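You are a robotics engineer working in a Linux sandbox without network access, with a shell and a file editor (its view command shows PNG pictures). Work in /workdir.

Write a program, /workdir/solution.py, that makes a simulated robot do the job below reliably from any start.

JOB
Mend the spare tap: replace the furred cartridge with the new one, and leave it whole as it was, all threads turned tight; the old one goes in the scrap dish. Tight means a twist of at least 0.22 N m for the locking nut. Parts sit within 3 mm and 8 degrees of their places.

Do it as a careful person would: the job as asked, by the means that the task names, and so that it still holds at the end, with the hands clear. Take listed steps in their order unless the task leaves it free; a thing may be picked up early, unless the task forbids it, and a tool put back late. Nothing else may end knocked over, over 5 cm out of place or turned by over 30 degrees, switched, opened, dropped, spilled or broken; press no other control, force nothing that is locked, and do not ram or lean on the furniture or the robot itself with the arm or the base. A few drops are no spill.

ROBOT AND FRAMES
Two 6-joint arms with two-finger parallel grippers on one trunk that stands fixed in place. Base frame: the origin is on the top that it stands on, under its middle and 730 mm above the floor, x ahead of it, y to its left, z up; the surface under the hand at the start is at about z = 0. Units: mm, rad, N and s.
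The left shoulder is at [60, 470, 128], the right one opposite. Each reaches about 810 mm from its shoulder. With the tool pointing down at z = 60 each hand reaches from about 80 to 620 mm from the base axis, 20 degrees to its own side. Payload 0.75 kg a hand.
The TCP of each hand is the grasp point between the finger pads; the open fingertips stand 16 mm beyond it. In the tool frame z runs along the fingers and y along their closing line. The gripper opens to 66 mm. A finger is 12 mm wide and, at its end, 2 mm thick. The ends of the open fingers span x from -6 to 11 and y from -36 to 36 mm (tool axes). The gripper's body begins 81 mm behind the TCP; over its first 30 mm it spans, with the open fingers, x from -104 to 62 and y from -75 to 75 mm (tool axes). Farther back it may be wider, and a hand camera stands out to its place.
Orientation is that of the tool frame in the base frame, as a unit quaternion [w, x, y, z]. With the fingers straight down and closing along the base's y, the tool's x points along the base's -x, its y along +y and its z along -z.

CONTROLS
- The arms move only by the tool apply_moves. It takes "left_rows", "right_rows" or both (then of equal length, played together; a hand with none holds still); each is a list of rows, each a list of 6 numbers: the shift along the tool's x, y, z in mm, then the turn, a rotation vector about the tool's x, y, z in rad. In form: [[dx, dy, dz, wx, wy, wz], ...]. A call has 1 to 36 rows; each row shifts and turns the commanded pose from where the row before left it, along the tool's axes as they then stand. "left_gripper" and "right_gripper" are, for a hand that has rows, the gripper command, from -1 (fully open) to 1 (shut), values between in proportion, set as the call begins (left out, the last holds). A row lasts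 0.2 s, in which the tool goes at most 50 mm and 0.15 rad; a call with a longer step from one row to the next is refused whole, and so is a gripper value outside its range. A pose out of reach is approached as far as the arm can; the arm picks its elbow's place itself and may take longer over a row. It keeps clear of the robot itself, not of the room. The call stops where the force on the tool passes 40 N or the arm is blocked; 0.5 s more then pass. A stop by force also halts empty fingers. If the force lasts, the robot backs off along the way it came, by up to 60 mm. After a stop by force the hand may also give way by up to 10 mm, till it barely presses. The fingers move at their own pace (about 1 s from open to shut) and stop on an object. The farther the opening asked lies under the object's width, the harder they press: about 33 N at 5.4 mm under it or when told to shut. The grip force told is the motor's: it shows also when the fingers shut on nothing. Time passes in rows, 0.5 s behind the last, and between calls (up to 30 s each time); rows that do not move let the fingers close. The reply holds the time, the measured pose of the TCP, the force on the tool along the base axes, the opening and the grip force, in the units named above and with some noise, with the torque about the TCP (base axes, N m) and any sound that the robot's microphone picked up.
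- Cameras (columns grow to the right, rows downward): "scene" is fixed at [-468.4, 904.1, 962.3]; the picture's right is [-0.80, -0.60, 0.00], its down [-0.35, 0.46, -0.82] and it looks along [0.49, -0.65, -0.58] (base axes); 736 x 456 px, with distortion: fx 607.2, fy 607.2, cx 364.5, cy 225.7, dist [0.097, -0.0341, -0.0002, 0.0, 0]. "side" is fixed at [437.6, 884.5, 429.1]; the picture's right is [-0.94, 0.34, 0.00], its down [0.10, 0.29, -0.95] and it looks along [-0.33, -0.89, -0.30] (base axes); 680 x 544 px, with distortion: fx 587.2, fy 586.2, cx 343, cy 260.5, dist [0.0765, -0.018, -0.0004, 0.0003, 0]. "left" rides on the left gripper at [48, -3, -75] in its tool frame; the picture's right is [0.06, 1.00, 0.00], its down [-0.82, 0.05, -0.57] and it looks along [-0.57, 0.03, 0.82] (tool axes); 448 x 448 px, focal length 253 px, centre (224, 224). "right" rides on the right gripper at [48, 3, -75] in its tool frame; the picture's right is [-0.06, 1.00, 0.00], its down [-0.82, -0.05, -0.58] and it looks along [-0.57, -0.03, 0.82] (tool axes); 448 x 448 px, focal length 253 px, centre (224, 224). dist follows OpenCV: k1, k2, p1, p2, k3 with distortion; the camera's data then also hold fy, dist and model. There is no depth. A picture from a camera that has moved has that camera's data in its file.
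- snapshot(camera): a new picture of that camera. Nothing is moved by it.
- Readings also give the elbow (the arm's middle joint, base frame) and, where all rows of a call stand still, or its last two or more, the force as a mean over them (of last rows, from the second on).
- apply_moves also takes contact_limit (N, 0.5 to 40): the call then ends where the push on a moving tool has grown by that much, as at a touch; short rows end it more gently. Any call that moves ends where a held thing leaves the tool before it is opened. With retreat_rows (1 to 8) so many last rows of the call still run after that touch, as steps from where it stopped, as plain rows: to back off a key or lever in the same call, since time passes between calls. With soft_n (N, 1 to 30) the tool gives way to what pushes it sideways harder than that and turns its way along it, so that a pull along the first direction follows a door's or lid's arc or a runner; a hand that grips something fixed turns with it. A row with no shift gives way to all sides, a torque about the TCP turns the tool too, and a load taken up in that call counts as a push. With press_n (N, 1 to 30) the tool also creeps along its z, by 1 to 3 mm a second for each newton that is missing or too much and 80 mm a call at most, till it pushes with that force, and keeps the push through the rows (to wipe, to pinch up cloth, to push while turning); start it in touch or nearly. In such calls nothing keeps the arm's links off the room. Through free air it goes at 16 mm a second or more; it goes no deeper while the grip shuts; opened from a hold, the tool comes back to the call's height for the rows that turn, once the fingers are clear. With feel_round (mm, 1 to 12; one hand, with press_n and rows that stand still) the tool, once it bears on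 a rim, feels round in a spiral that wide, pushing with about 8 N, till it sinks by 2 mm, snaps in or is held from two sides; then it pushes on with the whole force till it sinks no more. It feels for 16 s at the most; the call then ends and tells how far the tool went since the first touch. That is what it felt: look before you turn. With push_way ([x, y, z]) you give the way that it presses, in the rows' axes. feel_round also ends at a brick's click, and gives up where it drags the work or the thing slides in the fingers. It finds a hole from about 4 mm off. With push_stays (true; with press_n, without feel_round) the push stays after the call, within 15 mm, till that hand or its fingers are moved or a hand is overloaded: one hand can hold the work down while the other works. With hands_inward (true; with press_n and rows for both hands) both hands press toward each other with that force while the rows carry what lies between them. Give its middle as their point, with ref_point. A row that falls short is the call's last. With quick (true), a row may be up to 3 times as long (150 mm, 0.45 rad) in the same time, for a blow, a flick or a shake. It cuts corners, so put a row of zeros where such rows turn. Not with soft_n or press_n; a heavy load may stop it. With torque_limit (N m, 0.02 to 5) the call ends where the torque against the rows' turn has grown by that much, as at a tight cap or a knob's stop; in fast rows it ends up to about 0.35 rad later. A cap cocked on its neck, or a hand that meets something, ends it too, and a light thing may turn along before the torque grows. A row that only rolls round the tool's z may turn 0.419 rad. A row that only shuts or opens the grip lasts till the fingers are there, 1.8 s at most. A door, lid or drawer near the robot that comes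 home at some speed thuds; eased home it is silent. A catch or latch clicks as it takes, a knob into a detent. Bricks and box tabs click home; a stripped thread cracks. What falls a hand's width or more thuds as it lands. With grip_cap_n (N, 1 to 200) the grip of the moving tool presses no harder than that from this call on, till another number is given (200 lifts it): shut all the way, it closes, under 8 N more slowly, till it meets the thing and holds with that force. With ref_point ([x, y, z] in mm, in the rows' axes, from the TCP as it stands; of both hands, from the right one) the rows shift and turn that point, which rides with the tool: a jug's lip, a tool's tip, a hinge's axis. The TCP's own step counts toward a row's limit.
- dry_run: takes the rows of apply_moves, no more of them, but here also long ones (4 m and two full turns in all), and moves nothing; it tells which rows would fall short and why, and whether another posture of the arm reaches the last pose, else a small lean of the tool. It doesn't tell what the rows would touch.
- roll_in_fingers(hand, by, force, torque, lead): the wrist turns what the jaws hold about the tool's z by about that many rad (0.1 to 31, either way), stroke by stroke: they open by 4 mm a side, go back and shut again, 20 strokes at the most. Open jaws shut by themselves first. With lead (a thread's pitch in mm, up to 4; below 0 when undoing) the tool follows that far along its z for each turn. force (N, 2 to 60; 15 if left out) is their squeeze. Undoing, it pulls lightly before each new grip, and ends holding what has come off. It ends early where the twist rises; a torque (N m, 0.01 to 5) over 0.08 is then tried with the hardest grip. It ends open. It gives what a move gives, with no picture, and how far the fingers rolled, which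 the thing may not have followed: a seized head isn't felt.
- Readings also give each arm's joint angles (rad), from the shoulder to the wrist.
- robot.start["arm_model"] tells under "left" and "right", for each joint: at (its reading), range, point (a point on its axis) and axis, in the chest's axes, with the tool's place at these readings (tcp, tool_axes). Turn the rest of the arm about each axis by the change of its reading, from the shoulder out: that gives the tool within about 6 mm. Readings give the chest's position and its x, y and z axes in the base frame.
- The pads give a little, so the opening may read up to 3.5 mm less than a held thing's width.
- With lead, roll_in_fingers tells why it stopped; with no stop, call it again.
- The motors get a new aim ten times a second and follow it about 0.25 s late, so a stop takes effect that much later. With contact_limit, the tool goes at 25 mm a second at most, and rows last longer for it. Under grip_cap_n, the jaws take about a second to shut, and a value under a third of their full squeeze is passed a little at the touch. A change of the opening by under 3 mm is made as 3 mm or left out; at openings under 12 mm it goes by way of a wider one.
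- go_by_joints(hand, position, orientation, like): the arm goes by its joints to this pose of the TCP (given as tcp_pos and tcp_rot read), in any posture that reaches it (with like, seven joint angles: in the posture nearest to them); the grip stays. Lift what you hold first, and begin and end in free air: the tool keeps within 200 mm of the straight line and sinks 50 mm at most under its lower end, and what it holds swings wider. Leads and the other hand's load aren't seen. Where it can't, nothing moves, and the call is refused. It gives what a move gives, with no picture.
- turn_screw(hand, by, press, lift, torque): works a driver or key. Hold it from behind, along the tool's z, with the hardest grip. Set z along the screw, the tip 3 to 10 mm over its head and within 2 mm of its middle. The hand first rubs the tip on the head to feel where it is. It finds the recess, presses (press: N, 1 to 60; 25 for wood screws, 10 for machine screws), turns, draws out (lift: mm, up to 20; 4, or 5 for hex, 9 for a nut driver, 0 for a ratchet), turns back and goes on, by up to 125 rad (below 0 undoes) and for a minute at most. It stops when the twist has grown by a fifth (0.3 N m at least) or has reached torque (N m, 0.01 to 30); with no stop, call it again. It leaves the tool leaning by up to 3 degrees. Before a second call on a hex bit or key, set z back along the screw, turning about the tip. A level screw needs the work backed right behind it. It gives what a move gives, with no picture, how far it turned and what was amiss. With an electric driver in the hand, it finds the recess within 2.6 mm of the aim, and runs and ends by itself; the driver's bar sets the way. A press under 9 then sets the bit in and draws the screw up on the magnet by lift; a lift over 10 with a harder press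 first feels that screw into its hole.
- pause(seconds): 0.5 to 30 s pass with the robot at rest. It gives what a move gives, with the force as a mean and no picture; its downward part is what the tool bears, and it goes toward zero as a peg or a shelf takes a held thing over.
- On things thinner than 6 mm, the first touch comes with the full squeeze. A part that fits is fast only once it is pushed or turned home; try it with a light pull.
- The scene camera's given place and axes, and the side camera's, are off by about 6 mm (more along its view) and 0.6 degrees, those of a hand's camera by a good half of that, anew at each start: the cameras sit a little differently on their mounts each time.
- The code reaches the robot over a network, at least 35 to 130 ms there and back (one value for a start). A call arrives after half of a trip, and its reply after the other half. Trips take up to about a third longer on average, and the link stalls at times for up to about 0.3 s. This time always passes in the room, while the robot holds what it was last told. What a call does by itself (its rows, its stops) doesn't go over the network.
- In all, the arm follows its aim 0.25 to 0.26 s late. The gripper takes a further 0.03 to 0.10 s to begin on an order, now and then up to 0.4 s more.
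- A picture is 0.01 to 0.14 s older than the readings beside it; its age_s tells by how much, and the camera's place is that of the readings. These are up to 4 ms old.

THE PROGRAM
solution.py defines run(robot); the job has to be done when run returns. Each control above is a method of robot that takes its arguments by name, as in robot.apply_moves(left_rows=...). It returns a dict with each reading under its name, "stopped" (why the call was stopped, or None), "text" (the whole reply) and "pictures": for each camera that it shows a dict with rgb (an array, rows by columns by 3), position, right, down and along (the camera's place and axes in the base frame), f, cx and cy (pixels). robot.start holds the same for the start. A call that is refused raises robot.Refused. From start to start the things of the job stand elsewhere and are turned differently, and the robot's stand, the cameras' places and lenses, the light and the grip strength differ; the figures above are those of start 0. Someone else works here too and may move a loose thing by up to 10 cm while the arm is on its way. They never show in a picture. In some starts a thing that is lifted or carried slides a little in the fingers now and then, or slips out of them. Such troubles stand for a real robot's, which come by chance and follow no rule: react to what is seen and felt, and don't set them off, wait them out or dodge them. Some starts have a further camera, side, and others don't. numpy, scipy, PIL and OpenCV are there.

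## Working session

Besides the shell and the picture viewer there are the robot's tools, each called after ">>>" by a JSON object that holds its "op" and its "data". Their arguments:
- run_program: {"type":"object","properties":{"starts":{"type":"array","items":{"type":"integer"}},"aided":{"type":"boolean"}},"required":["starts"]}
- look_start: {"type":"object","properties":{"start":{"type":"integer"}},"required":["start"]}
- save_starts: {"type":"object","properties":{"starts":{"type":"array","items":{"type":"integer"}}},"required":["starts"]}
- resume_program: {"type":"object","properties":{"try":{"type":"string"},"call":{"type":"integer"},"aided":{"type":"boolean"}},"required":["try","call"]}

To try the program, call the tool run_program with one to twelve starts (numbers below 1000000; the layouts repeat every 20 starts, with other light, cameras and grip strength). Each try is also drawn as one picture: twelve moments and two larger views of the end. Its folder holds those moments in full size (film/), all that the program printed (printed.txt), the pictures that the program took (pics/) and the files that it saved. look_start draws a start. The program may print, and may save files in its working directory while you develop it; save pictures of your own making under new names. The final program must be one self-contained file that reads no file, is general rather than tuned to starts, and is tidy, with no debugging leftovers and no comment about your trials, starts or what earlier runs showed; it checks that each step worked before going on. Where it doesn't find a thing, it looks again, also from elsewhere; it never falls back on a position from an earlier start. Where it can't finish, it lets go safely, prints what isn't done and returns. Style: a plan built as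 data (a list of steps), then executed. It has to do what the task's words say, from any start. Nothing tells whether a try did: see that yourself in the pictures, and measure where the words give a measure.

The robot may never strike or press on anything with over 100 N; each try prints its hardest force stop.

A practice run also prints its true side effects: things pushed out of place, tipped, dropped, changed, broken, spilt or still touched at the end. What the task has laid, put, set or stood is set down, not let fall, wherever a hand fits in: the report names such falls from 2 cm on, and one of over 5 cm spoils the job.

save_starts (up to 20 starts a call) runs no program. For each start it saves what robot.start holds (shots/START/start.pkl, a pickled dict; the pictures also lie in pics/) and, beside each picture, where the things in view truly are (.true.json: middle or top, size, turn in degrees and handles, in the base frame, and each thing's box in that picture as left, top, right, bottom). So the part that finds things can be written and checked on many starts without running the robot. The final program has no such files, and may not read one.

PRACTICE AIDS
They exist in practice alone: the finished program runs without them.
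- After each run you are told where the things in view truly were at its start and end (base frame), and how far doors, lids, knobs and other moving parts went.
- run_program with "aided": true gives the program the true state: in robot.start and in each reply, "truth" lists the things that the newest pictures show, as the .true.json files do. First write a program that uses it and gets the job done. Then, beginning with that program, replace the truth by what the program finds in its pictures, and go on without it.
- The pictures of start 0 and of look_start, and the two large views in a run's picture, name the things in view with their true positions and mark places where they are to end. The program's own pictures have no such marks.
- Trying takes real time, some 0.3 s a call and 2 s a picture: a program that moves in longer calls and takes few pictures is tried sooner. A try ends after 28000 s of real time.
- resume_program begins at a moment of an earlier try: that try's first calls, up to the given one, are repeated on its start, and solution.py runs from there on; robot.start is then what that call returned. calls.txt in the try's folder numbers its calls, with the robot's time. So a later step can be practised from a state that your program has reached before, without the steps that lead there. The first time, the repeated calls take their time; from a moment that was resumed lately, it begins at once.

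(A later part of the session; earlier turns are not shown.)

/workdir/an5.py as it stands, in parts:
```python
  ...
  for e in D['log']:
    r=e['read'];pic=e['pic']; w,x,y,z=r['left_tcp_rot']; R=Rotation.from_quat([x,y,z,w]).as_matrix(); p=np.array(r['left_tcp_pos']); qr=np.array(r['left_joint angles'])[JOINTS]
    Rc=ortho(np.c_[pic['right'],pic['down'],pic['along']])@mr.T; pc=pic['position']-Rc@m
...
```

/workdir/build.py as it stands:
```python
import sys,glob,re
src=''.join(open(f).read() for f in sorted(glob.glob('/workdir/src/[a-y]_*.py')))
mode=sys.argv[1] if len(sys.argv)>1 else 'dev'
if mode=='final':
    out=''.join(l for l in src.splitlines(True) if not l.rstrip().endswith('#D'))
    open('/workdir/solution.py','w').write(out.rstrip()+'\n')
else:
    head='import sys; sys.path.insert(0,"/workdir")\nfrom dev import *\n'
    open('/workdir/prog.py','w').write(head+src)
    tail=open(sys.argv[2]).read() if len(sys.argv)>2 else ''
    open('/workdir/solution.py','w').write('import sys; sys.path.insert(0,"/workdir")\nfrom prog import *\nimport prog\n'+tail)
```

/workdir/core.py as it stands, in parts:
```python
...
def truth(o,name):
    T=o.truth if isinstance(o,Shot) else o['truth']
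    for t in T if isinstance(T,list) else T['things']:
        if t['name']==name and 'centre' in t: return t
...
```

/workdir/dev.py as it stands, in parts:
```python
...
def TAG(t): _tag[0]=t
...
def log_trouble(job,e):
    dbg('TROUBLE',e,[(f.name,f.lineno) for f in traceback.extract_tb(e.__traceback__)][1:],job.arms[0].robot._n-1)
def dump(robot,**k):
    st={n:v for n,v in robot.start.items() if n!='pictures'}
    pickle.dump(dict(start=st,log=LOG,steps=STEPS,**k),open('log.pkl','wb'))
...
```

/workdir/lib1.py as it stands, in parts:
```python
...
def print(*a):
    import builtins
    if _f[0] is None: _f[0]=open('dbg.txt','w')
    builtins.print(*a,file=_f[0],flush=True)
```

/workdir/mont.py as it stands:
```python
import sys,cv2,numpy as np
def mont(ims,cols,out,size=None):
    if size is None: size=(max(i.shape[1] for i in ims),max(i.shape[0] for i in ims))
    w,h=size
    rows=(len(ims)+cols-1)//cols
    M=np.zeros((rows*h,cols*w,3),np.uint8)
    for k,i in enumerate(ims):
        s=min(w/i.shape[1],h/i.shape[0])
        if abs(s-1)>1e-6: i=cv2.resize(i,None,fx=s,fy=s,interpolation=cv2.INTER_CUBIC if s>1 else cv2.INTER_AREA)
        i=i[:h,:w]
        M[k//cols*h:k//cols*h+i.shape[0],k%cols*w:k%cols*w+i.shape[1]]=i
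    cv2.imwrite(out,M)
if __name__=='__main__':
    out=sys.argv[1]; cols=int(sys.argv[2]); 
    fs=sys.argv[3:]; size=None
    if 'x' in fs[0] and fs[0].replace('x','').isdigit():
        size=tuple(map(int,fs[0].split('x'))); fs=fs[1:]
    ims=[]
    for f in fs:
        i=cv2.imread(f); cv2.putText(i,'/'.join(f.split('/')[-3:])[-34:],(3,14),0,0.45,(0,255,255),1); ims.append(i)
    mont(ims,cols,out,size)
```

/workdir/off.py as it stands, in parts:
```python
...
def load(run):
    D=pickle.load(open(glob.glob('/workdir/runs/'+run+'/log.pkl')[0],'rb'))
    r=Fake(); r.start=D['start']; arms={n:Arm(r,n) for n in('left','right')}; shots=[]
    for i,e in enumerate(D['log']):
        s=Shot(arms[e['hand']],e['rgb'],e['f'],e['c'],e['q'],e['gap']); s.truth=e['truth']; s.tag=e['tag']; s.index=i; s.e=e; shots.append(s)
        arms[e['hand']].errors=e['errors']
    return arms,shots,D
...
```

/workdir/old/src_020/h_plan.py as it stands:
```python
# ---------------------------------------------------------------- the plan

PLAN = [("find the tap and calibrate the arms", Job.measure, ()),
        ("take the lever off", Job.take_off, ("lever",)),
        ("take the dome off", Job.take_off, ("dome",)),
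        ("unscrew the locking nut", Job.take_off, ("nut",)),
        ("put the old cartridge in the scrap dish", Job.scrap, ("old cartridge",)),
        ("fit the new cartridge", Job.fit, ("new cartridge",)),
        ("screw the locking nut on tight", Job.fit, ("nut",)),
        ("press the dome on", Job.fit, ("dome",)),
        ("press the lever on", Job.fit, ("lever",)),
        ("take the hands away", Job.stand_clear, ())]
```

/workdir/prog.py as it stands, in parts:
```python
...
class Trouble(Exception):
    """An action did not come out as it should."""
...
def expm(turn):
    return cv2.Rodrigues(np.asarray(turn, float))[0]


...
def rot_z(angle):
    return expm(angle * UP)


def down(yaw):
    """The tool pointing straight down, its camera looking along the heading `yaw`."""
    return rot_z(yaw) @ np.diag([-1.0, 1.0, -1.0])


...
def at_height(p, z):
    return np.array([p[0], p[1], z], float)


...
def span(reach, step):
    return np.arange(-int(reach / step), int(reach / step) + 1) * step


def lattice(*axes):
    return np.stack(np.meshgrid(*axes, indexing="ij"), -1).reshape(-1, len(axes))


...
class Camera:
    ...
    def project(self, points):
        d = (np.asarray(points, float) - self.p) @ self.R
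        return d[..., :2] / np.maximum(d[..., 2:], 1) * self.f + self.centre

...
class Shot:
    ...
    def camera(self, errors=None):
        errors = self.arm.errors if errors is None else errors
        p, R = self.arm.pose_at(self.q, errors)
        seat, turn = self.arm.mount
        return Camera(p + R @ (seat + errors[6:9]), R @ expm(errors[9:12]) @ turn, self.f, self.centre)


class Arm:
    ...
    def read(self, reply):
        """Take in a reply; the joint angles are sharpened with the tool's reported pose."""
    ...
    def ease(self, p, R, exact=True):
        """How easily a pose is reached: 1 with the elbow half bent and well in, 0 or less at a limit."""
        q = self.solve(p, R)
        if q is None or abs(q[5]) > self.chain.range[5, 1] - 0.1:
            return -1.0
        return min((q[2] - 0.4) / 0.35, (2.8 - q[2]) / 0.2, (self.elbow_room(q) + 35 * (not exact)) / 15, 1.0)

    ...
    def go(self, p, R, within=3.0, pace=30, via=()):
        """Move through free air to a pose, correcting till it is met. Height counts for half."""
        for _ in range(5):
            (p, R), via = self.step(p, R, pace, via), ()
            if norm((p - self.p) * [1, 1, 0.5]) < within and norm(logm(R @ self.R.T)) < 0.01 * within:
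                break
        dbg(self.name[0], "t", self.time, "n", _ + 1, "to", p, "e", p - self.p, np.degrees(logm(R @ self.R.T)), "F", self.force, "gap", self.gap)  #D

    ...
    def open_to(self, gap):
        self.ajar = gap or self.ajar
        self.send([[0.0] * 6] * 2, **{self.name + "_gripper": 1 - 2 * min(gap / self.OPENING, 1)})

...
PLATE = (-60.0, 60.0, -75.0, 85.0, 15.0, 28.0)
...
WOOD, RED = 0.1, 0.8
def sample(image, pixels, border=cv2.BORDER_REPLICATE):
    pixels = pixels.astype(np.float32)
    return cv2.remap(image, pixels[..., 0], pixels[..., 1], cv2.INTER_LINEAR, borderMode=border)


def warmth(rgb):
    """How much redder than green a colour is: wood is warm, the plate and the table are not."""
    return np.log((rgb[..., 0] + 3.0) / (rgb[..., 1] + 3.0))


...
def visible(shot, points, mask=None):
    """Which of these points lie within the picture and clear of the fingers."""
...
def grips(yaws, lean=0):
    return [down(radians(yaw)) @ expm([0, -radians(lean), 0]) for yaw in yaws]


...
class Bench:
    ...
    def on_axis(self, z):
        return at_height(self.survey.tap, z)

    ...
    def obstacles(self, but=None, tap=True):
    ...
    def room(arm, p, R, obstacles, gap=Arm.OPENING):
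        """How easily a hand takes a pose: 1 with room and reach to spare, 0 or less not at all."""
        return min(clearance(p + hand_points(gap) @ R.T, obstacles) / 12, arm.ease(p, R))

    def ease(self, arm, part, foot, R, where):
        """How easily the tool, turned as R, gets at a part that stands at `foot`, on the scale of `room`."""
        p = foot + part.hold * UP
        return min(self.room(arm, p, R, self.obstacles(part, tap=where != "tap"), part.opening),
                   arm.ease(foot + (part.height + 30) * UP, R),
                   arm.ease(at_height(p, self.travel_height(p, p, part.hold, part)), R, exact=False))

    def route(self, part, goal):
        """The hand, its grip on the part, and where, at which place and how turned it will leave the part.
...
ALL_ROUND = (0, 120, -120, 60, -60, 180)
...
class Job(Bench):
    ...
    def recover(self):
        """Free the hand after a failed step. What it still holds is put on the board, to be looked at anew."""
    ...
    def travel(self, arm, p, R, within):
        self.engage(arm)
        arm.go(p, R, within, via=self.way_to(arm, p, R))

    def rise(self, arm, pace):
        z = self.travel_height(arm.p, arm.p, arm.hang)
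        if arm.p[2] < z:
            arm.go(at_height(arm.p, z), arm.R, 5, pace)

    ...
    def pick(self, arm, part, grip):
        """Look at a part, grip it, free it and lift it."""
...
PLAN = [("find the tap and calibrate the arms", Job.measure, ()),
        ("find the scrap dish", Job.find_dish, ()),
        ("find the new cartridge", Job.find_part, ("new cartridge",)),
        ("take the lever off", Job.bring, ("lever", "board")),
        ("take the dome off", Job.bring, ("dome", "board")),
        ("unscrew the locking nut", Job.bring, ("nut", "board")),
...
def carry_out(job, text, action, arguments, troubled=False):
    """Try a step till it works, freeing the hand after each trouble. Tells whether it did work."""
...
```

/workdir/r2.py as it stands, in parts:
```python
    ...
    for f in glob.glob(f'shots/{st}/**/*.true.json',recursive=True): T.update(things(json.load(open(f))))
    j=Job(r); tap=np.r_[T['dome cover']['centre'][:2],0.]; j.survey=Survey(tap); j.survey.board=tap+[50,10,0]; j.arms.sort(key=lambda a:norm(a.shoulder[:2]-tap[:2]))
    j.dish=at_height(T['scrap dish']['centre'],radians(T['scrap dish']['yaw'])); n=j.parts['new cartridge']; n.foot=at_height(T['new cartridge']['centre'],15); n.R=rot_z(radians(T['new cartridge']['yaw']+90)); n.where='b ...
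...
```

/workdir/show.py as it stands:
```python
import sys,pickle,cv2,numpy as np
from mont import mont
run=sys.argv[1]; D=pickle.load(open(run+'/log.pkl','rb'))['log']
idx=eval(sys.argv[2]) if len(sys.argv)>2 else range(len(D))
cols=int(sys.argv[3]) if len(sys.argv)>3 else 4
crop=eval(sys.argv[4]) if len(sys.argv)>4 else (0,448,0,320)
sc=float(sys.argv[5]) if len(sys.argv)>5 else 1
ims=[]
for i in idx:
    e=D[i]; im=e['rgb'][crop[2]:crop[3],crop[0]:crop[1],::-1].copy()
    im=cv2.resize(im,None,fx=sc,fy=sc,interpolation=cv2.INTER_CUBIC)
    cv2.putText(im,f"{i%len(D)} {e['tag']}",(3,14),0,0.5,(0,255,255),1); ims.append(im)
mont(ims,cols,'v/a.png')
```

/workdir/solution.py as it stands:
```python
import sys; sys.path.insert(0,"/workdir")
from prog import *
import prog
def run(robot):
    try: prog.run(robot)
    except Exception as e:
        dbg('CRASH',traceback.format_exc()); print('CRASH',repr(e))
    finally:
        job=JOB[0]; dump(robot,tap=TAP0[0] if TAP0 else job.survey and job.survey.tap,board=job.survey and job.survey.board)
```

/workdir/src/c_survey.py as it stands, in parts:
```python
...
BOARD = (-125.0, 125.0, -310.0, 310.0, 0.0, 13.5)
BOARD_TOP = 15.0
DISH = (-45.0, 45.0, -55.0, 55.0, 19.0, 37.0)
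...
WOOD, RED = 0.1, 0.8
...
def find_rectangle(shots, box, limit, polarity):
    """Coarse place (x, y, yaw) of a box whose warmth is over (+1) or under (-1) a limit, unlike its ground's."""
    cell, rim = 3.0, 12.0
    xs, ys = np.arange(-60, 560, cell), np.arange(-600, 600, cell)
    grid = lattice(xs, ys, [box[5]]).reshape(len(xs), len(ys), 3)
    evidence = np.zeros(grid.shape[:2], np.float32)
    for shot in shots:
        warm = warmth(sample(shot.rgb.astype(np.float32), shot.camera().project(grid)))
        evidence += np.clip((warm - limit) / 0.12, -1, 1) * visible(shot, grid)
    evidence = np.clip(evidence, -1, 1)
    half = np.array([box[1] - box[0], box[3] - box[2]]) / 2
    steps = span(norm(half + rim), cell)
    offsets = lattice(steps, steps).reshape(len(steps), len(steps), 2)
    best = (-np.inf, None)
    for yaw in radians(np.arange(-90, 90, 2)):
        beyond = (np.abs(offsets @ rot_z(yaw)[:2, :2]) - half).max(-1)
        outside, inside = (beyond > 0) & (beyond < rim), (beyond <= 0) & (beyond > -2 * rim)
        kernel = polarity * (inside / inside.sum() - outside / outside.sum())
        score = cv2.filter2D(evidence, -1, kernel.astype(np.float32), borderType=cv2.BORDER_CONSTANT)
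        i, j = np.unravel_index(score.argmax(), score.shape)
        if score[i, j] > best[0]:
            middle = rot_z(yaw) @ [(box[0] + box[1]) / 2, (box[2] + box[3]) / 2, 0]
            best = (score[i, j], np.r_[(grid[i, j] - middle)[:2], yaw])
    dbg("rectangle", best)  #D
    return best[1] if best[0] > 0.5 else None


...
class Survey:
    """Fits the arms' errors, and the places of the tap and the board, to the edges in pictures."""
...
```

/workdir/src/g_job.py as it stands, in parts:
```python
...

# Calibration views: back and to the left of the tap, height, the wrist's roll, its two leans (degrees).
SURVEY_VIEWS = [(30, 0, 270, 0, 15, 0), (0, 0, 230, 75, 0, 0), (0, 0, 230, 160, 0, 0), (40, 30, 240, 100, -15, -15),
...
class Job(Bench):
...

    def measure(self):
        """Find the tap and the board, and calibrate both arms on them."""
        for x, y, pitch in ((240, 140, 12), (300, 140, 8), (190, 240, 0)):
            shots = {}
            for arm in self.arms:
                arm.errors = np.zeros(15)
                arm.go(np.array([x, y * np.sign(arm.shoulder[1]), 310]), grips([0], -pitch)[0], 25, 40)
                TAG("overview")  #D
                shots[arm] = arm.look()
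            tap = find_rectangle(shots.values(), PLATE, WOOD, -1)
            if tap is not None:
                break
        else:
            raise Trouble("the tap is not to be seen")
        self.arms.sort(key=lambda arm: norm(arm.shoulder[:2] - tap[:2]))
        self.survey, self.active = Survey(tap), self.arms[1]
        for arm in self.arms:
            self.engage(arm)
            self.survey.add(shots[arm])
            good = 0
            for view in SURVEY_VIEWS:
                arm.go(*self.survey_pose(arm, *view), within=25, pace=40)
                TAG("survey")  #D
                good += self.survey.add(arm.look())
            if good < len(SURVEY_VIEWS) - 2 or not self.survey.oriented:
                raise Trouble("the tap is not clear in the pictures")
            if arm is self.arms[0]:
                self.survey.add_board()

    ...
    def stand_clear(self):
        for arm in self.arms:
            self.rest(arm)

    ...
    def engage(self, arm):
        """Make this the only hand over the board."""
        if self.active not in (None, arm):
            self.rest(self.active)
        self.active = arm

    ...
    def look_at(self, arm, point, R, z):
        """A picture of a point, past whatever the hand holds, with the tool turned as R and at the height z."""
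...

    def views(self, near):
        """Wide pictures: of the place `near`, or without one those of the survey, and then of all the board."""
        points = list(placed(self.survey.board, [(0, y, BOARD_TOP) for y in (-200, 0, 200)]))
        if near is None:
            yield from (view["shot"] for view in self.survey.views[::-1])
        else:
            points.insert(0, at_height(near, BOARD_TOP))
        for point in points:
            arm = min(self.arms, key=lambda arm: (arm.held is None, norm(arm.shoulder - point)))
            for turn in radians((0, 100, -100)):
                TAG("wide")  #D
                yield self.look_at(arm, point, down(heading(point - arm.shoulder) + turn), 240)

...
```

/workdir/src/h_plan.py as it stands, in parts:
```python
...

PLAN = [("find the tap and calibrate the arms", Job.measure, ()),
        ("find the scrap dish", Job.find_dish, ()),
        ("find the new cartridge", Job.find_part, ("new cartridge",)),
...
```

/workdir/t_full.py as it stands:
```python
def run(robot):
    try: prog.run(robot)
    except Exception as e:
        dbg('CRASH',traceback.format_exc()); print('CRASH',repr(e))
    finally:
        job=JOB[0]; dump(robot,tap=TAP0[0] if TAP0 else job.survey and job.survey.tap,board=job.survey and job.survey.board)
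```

View /workdir/v/a.png

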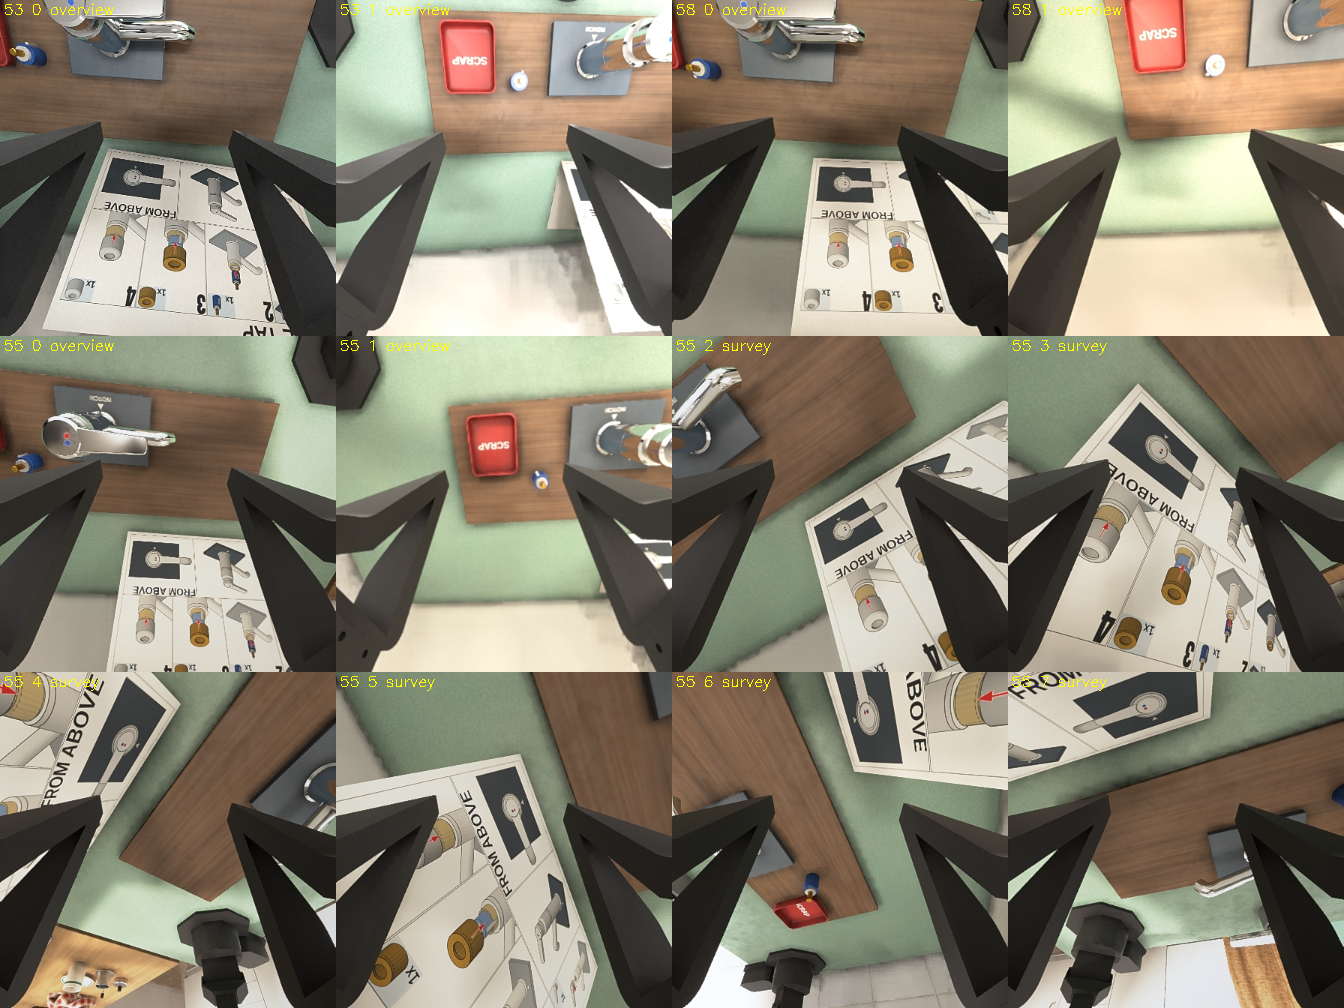

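```bash
cd /workdir && cat > an21.py <<'E'
from off import *
def scores(shots,box,limit,polarity):
    cell, rim = 3.0, 12.0
    xs, ys = np.arange(-60, 560, cell), np.arange(-600, 600, cell)
    grid = lattice(xs, ys, [box[5]]).reshape(len(xs), len(ys), 3)
    ev = np.zeros(grid.shape[:2], np.float32)
    for shot in shots:
        warm = warmth(sample(shot.rgb.astype(np.float32), shot.camera().project(grid)))
        ev += np.clip((warm - limit) / 0.12, -1, 1) * visible(shot, grid)
    ev = polarity*np.clip(ev, -1, 1)
    half = np.array([box[1] - box[0], box[3] - box[2]]) / 2
    steps = span(norm(half + rim), cell)
    offsets = lattice(steps, steps).reshape(len(steps), len(steps), 2)
    best=None
    for yaw in radians(np.arange(-90, 90, 3)):
        beyond = (np.abs(offsets @ rot_z(yaw)[:2, :2]) - half).max(-1)
        outside, inside = (beyond > 0) & (beyond < rim), (beyond <= 0) & (beyond > -2 * rim)
        a,b=[cv2.filter2D(ev,-1,(k/k.sum()).astype(np.float32),borderType=cv2.BORDER_CONSTANT) for k in(inside,outside)]
        s=np.minimum(a,-b); best=s if best is None else np.maximum(s,best)
    return best,grid[...,:2]
for d in sorted(glob.glob('runs/02[123]_start*')):
    arms,shots,D=load(d[5:])
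    for a in arms.values(): a.errors=np.zeros(15)
    T={}
    for s in shots: T.update({k:v for k,v in s.truth.items() if k not in T})
    tap=np.array(T['dome cover']['centre'][:2])+[0,5]
    out=[]
    for ss in ([shots[0]],[shots[1]],shots[:2]):
        s,g=scores(ss,PLATE,WOOD,-1); dist=norm(g-tap,axis=-1)
        out.append('%.2f/%.2f'%(s[dist<55].max(),s[dist>80].max()))
    print(d[5:],tap,*out,flush=True)
E
python3 an21.py
```

```text
021_start22 [145.  50.] 0.45/0.20 0.57/0.21 0.50/0.20
021_start29 [195.  50.] 0.50/0.24 0.55/0.20 0.51/0.25
022_start40 [145.  50.] 0.59/0.18 0.43/0.14 0.51/0.18
022_start41 [245.  50.] 0.29/0.22 0.37/0.16 0.25/0.15
022_start42 [145.  50.] 0.56/0.19 0.49/0.19 0.44/0.19
022_start43 [245.  50.] 0.37/0.16 0.39/0.16 0.37/0.17
022_start44 [145.  50.] 0.49/0.18 0.37/0.14 0.41/0.18
022_start45 [195.  50.] 0.47/0.20 0.73/0.23 0.58/0.22
022_start46 [145.  50.] 0.53/0.24 0.37/0.17 0.56/0.24
022_start47 [195.  50.] 0.54/0.20 0.51/0.20 0.49/0.20
022_start48 [145.  50.] 0.23/0.23 0.44/0.11 0.48/0.23
022_start49 [195.  50.] 0.33/0.19 0.35/0.17 0.32/0.18
022_start50 [195. -50.] 0.63/0.24 0.68/0.26 0.45/0.25
022_start51 [145.  50.] 0.32/0.19 0.64/0.28 0.41/0.19
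023_start52 [195.  50.] 0.56/0.20 0.74/0.25 0.62/0.19
023_start53 [145.  50.] 0.35/0.22 0.48/0.20 0.26/0.15
023_start54 [145.  50.] 0.38/0.20 0.34/0.11 0.41/0.15
023_start55 [245.  50.] 0.46/0.18 0.45/0.16 0.33/0.16
023_start56 [145.  50.] 0.54/0.18 0.30/0.19 0.36/0.20
023_start57 [145.  50.] 0.41/0.16 0.19/0.15 0.30/0.15
023_start58 [145.  50.] 0.49/0.19 0.30/0.13 0.28/0.19
023_start59 [195. -50.] 0.19/0.14 0.34/0.24 0.17/0.20
023_start60 [145.  50.] 0.25/0.19 0.51/0.14 0.48/0.19
023_start61 [245.  50.] 0.48/0.21 0.22/0.24 0.45/0.18
023_start62 [145.  50.] 0.39/0.20 0.57/0.21 0.57/0.20
023_start63 [245.  50.] 0.32/0.20 0.19/0.15 0.32/0.19
```

```bash
cd /workdir && python3 - <<'E'
def sub(f,a,b,n=1):
    s=open(f).read(); assert s.count(a)==n,(f,a,s.count(a)); open(f,'w').write(s.replace(a,b))
f='src/c_survey.py'
sub(f,'''    evidence = np.clip(evidence, -1, 1)
''','''    evidence = polarity * np.clip(evidence, -1, 1)
''')
sub(f,'''        outside, inside = (beyond > 0) & (beyond < rim), (beyond <= 0) & (beyond > -2 * rim)
        kernel = polarity * (inside / inside.sum() - outside / outside.sum())
        score = cv2.filter2D(evidence, -1, kernel.astype(np.float32), borderType=cv2.BORDER_CONSTANT)
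''','''        inside, outside = (cv2.filter2D(evidence, -1, strip / strip.sum(), borderType=cv2.BORDER_CONSTANT)
                           for strip in ((beyond <= 0) & (beyond > -2 * rim), (beyond > 0) & (beyond < rim)))
        score = np.minimum(inside, -outside) + 0.1 * (inside - outside)
''')
sub(f,'return best[1] if best[0] > 0.5 else None','return best[1] if best[0] > 0.38 else None')
f='src/g_job.py'
a=open(f).read()
i=a.index('    def measure(self):'); j=a.index('            good = 0')
a=a[:i]+'''    def find_tap(self):
        """Find the tap's plate from high up, in a picture and again in one from right over it."""
        self.active = self.arms[1]
        for x, y, yaw in OVERVIEWS:
            places = [np.array([x, y, 0.0])]
            while len(places) < 3 and places[-1] is not None:
                point = at_height(places[-1], BOARD_TOP)
                arm = min(self.arms, key=lambda arm: norm(arm.shoulder - point))
                TAG("overview")  #D
                places.append(find_rectangle([self.look_at(arm, point, down(radians(yaw)), 330)], PLATE, WOOD, -1))
            if places[-1] is not None and norm((places[2] - places[1])[:2]) < 70:
                self.arms.sort(key=lambda arm: norm(arm.shoulder - point))
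                self.survey = Survey(places[2])
                return
        raise Trouble("the tap is not to be seen")

    def calibrate(self):
        """Calibrate both arms on the tap, and find the board."""
        self.survey = Survey(self.survey.tap)
        for arm in self.arms:
            self.engage(arm)
            arm.errors = np.zeros(15)
'''+a[j:]
a=a.replace('''# Calibration views:''','''# Places at which the tap is sought, each with the camera's heading (degrees).
OVERVIEWS = [(195, 20, 0), (140, -20, 0), (260, 20, 0), (195, -20, 60), (195, 20, -60), (195, 200, 0), (195, -200, 0)]
# Calibration views:''')
open(f,'w').write(a)
sub('src/h_plan.py','''[("find the tap and calibrate the arms", Job.measure, ()),
''','''[("find the tap", Job.find_tap, ()),
        ("calibrate the arms", Job.calibrate, ()),
''')
E
sed -n 1,50p src/g_job.py; python3 build.py dev t_full.py; cat > an22.py <<'E'
from off import *
import sys
R=[]
prog.dbg=lambda *a: R.append(a[1][0]) if a[0]=='rectangle' else None
for d in sorted(glob.glob('runs/02[23]_start*'))[::2]:
    arms,shots,D=load(d[5:])
    if D.get('board') is None or D['board'][0]<-1000: continue
    sv=[s for s in shots if s.tag=='survey']; first=[s for s in sv if s.arm is sv[0].arm][:7]
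    del R[:]
    b=find_rectangle(first,BOARD,WOOD,1); out=['board %.2f'%R[-1], None if b is None else (b-D['board']).round(0)]
    for n in (1,2,3,5):
        p=find_rectangle(sv[::-1][:n],DISH,RED,1); out+=['%.2f'%R[-1]]
    out.append(p)
    for s in first[:2]:
        p=find_rectangle([s],PLATE,WOOD,-1); out+=['%.2f'%R[-1]]
    print(d[5:],*out,flush=True)
E
python3 an22.py
```

```text
# ---------------------------------------------------------------- the job

# Places at which the tap is sought, each with the camera's heading (degrees).
OVERVIEWS = [(195, 20, 0), (140, -20, 0), (260, 20, 0), (195, -20, 60), (195, 20, -60), (195, 200, 0), (195, -200, 0)]
# Calibration views: back and to the left of the tap, height, the wrist's roll, its two leans (degrees).
SURVEY_VIEWS = [(30, 0, 270, 0, 15, 0), (0, 0, 230, 75, 0, 0), (0, 0, 230, 160, 0, 0), (40, 30, 240, 100, -15, -15),
                (0, 0, 230, -75, 0, 0), (0, 0, 230, -160, 0, 0), (40, -30, 240, -100, -15, 15)]
ALL_ROUND = (0, 120, -120, 60, -60, 180)
STROKE = radians(160)
THREAD, STROKE_LEAD = 4.7, 1.33
# Two readings have to pass these twists. They include the wrist's friction, so both lie well over 0.22 N m.
TIGHT, TIGHT_ENOUGH = 0.36, 0.31


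class Job(Bench):
    def __init__(self, robot):
        super().__init__([Arm(robot, name) for name in ("left", "right")])
        self.active = None

    # -- the steps

    def find_tap(self):
        """Find the tap's plate from high up, in a picture and again in one from right over it."""
        self.active = self.arms[1]
        for x, y, yaw in OVERVIEWS:
            places = [np.array([x, y, 0.0])]
            while len(places) < 3 and places[-1] is not None:
                point = at_height(places[-1], BOARD_TOP)
                arm = min(self.arms, key=lambda arm: norm(arm.shoulder - point))
                TAG("overview")  #D
                places.append(find_rectangle([self.look_at(arm, point, down(radians(yaw)), 330)], PLATE, WOOD, -1))
            if places[-1] is not None and norm((places[2] - places[1])[:2]) < 70:
                self.arms.sort(key=lambda arm: norm(arm.shoulder - point))
                self.survey = Survey(places[2])
                return
        raise Trouble("the tap is not to be seen")

    def calibrate(self):
        """Calibrate both arms on the tap, and find the board."""
        self.survey = Survey(self.survey.tap)
        for arm in self.arms:
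            self.engage(arm)
            arm.errors = np.zeros(15)
            good = 0
            for view in SURVEY_VIEWS:
                arm.go(*self.survey_pose(arm, *view), within=25, pace=40)
                TAG("survey")  #D
                good += self.survey.add(arm.look())
            if good < len(SURVEY_VIEWS) - 2 or not self.survey.oriented:
                raise Trouble("the tap is not clear in the pictures")
022_start40 board 0.89 [-2. -1. -0.] 0.24 0.95 0.97 0.97 [ 102.  -174.    -0.2] 0.83 0.61
022_start42 board 0.94 [1. 2. 0.] 0.16 0.89 0.93 0.94 [ 135.  -174.     1.5] 0.83 0.72
022_start44 board 1.06 [-0.  1. -0.] 0.12 0.91 0.94 0.96 [ 150.  -168.    -1.6] 0.76 0.74
022_start46 board 0.94 [-0.  1. -0.] 0.19 0.82 0.87 0.90 [ 129.  -177.     1.5] 0.71 0.55
022_start48 board 0.91 [-2. -1. -0.] 0.22 0.96 1.01 1.00 [ 120.  -174.    -1.6] 0.44 0.37
022_start50 board 0.88 [ 1. -0. -0.] 0.53 0.53 0.53 0.56 [ 162.  -273.    -1.1] 0.78 0.60
023_start52 board 0.98 [-0.  0.  0.] 0.10 0.84 0.91 0.91 [ 189.  -171.     1.5] 0.59 0.69
023_start54 board 1.03 [0. 1. 0.] 0.20 0.86 0.87 0.88 [ 138.  -174.     1.5] 0.73 0.49
023_start56 board 0.91 [-1. -0.  0.] 0.19 0.89 0.91 0.94 [ 138.  -174.    -1.6] 0.81 0.59
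023_start58 board 1.05 [-0.  0.  0.] 0.23 0.92 0.92 0.93 [ 144.  -171.    -1.6] 0.84 0.63
023_start60 board 0.84 [-2. -1. -0.] 0.23 0.89 0.92 0.92 [  99.  -174.    -0.2] 0.51 0.42
023_start62 board 0.95 [ 0. -1.  0.] 0.14 0.80 0.86 0.88 [ 138.  -174.     1.5] 0.61 0.60
```

```bash
cd /workdir && python3 - <<'E'
def sub(f,a,b,n=1):
    s=open(f).read(); assert s.count(a)==n,(f,a,s.count(a)); open(f,'w').write(s.replace(a,b))
f='src/g_job.py'
a=open(f).read()
i=a.index('    def find_tap(self):'); j=a.index('            good = 0')
a=a[:i]+'''    def measure(self):
        """Find the tap and the board, and calibrate both arms on them."""
        for arm in self.arms:
            arm.errors = np.zeros(15)
        self.stand_clear()
        self.survey = Survey(self.find_tap())
        self.arms.sort(key=lambda arm: norm(arm.shoulder - self.on_axis(0)))
        for arm in self.arms:
            self.engage(arm)
'''+a[j:]
a=a.replace('''    def views(self, near):''','''    def find_tap(self):
        """The rough place of the tap's plate, seen from high up and then again from right over it."""
        def look(place, yaw):
            point = at_height(place, BOARD_TOP)
            arm = min(self.arms, key=lambda arm: norm(arm.shoulder - point))
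            TAG("overview")  #D
            return find_rectangle([self.look_at(arm, point, down(radians(yaw)), 330)], PLATE, WOOD, -1)

        for *place, yaw in OVERVIEWS:
            first = look(place, yaw)
            second = None if first is None else look(first, yaw)
            if second is not None and norm((second - first)[:2]) < 70:
                return second
        raise Trouble("the tap is not to be seen")

    def views(self, near):''')
open(f,'w').write(a)
sub('src/h_plan.py','''[("find the tap", Job.find_tap, ()),
        ("calibrate the arms", Job.calibrate, ()),
''','''[("find the tap and calibrate the arms", Job.measure, ()),
''')
E
python3 build.py dev t_full.py; grep -B8 -A6 -m1 "^TROUBLE" runs/023_start57/dbg.txt | cut -c1-200;  python3 - <<'E'
import pickle
D=pickle.load(open('/workdir/runs/023_start57/log.pkl','rb'))['log']
for i in range(28,36): print(i,D[i]['tag'],D[i]['truth'].get('new cartridge'))
E
python3 show.py runs/023_start57 '[30,31,32,33,34,35]' 3 '(0,448,0,300)' 1
```

```text
ease 0.995
ROUTE new cartridge board -> tap right [30. 15.] [153.2  44.6 111. ] 0.12089067342451044
r t 320.5 n 2 to [133.4 -81.  107. ] e [ 0.5 -0.7  0.4] [-0.2  0.  -0.1] F [ 0.7  4.  -0.2] gap 48.6
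rib -30 273.0 319
POSE 32 above new cartridge | new cartridge 0.63 [133.9 -80.3  15. ] err [ 0.5 -0.1  0. ] yaw -1.1 tilt 0.0/0
r t 323.2 n 1 to [133.9 -80.3  56. ] e [0.6 0.2 0.6] [ 0.1  0.  -0.1] F [-0.6  0.7 -1.3] gap 48.6
shut 28.4 p [133.7 -79.4  55.7] F [ 1.1 -4.1 -0.8]
STOP stopped in row 5 (right hand): the held thing left the tool; the commanded pose is now the measured one 326.7
TROUBLE stopped in row 5 (right hand): the held thing left the tool; the commanded pose is now the measured one [('bring', 1050), ('pick', 1263), ('rise', 1121), ('go', 352), ('step', 335), ('play', 3
bear 0 at [132.9 -77.7 157.7] F [ 0.7 -5.7 -2.3] gap 0.0
shut 0.0 p [132.9 -77.6 157.8] F [ 1.1 -5.5 -2.6]
r t 331.5 n 1 to [132.5 -76.9 161. ] e [ 1.3 -1.8  0.1] [-0.2 -0.3 -0.5] F [0.3 4.9 3.9] gap 49.0
===== fit the new cartridge 154
r t 336.1 n 1 to [127.2 -99.7 240. ] e [ 0.5 -1.8  1.8] [ 0.1 -0.5 -0.1] F [1.  5.7 2.7] gap 65.9
find 33 new cartridge 0.17 [ 149.6 -107.    15. ]
28 above old cartridge {'name': 'new cartridge', 'centre': [124.0, -80.0, 46.0], 'size': [30.0, 33.0, 62.0], 'yaw': -90.0, 'tilt': 0, 'foot_top_z': [15.0, 77.0]}
29 wide {'name': 'new cartridge', 'centre': [124.0, -80.0, 46.0], 'size': [30.0, 33.0, 62.0], 'yaw': -90.0, 'tilt': 0, 'foot_top_z': [15.0, 77.0]}
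30 held old cartridge {'name': 'new cartridge', 'centre': [124.0, -80.0, 46.0], 'size': [30.0, 33.0, 62.0], 'yaw': -90.0, 'tilt': 0, 'foot_top_z': [15.0, 77.0]}
31 left old cartridge {'name': 'new cartridge', 'centre': [124.0, -80.0, 46.0], 'size': [30.0, 33.0, 62.0], 'yaw': -90.0, 'tilt': 0, 'foot_top_z': [15.0, 77.0]}
32 above new cartridge {'name': 'new cartridge', 'centre': [124.0, -80.0, 46.0], 'size': [30.0, 33.0, 62.0], 'yaw': -90.0, 'tilt': 0, 'foot_top_z': [15.0, 77.0]}
33 wide {'name': 'new cartridge', 'centre': [152.0, -113.0, 38.0], 'size': [30.0, 33.0, 62.0], 'yaw': -141.0, 'tilt': 75, 'foot_top_z': [9.0, 67.0]}
34 wide {'name': 'new cartridge', 'centre': [152.0, -113.0, 38.0], 'size': [30.0, 33.0, 62.0], 'yaw': -141.0, 'tilt': 75, 'foot_top_z': [9.0, 67.0]}
35 wide {'name': 'new cartridge', 'centre': [152.0, -113.0, 38.0], 'size': [30.0, 33.0, 62.0], 'yaw': -141.0, 'tilt': 75, 'foot_top_z': [9.0, 67.0]}
```

View /workdir/v/a.png

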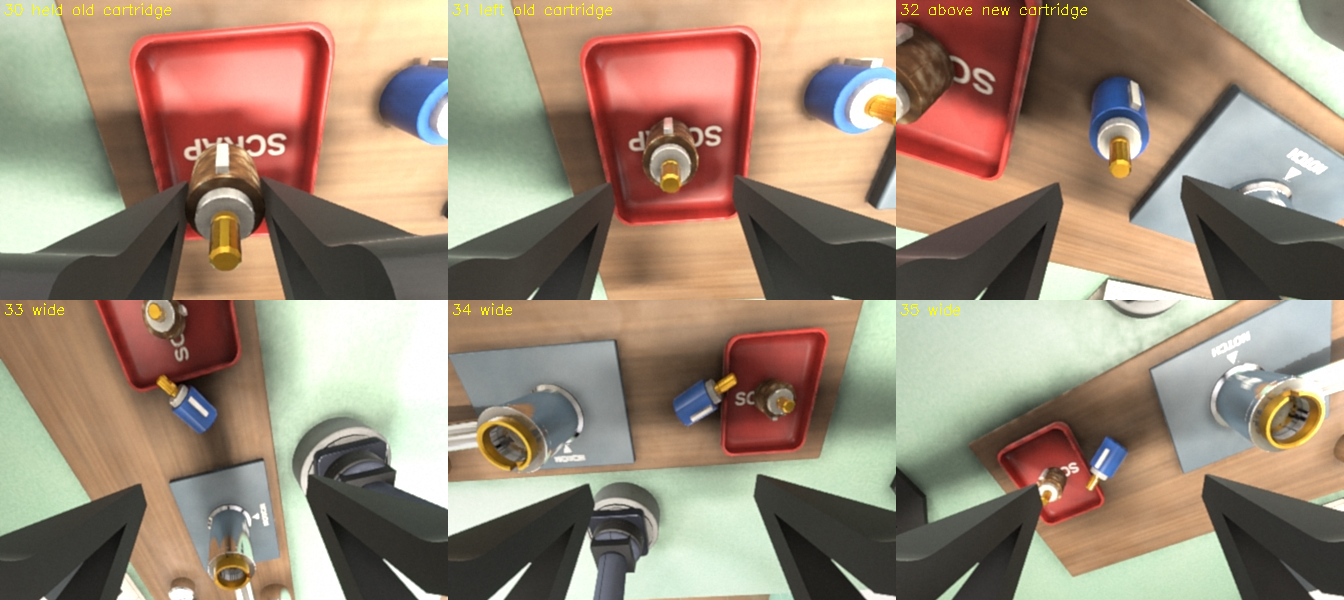

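```bash
cd /workdir
cat > t_drop.py <<'E'
from itertools import islice
def test(robot):
    job=Job(robot); JOB.append(job)
    for step in PLAN[:3]:
        if not carry_out(job,*step): return
    rng=np.random.default_rng(int(abs(robot.start['left_tcp_pos'][0])*10))
    for name in ('new cartridge','lever','dome','nut','old cartridge'):
        part=job.parts[name]
        try:
            if part.where=='tap': part.foot,part.R=job.on_axis(part.foot[2]),rot_z(job.survey.tap[2])
            arm,grip,*_=job.route(part,'board' if name[:3]!='new' else 'tap')
            job.pick(arm,part,grip)
            if name[:3]=='new':
                p=arm.p+[rng.uniform(0,50),rng.uniform(-20,10),-arm.p[2]+110]; R=expm(rot_z(rng.uniform(0,7))[:,0]*.4)@arm.R
            elif rng.random()<.5:
                p=arm.p+rot_z(rng.uniform(-1,2))[:,0]*rng.uniform(18,35); R=arm.R
            else:
                p=job.on_axis(arm.p[2]+10)+[rng.uniform(30,100),np.sign(arm.shoulder[1])*rng.uniform(70,200),0]
                for _ in range(30):
                    R=expm(rot_z(rng.uniform(0,7))[:,0]*rng.uniform(.5,.9))@arm.R
                    if arm.ease(p,R)>.3: break
            arm.go(p,R,5); arm.held=None; arm.open_to(66); part.where='lost'
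            job.rise(arm,20)
            for shot in islice(job.views(p),3): shot.tag=LOG[-1]['tag']='fell '+name
            t=LAST.get(NAMES[name]); dbg('FELL',t); print(name[:3],t['centre'],t['tilt'],end='; ')
            c=np.array(t['centre'],float)
            if norm((c-job.on_axis(0))[:2])<330:
                for shot in islice(job.views(c),3): LOG[-1]['tag']='over '+name
                arm=job.active
                for R in grips(ALL_ROUND,0)+grips(ALL_ROUND,25):
                    p=c-R[:,2]*55
                    if job.room(arm,p,R,job.obstacles(part))>.5:
                        job.travel(arm,p,R,3); TAG('close '+name); arm.look(); job.rise(arm,25); break
        except Trouble as e:
            print('trouble',name,str(e)[:40]); log_trouble(job,e)
            try: job.recover()
            except Trouble: pass
            if part.where=='tap': return
def run(robot):
    try: test(robot)
    except Exception as e:
        dbg('CRASH',traceback.format_exc()); print('CRASH',repr(e))
    finally:
        job=JOB[0]; dump(robot,tap=TAP0[0] if TAP0 else job.survey and job.survey.tap,board=job.survey and job.survey.board,dish=job.dish)
E
python3 build.py dev t_drop.py; python3 -c "import solution"
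```

```text
(no output)
```

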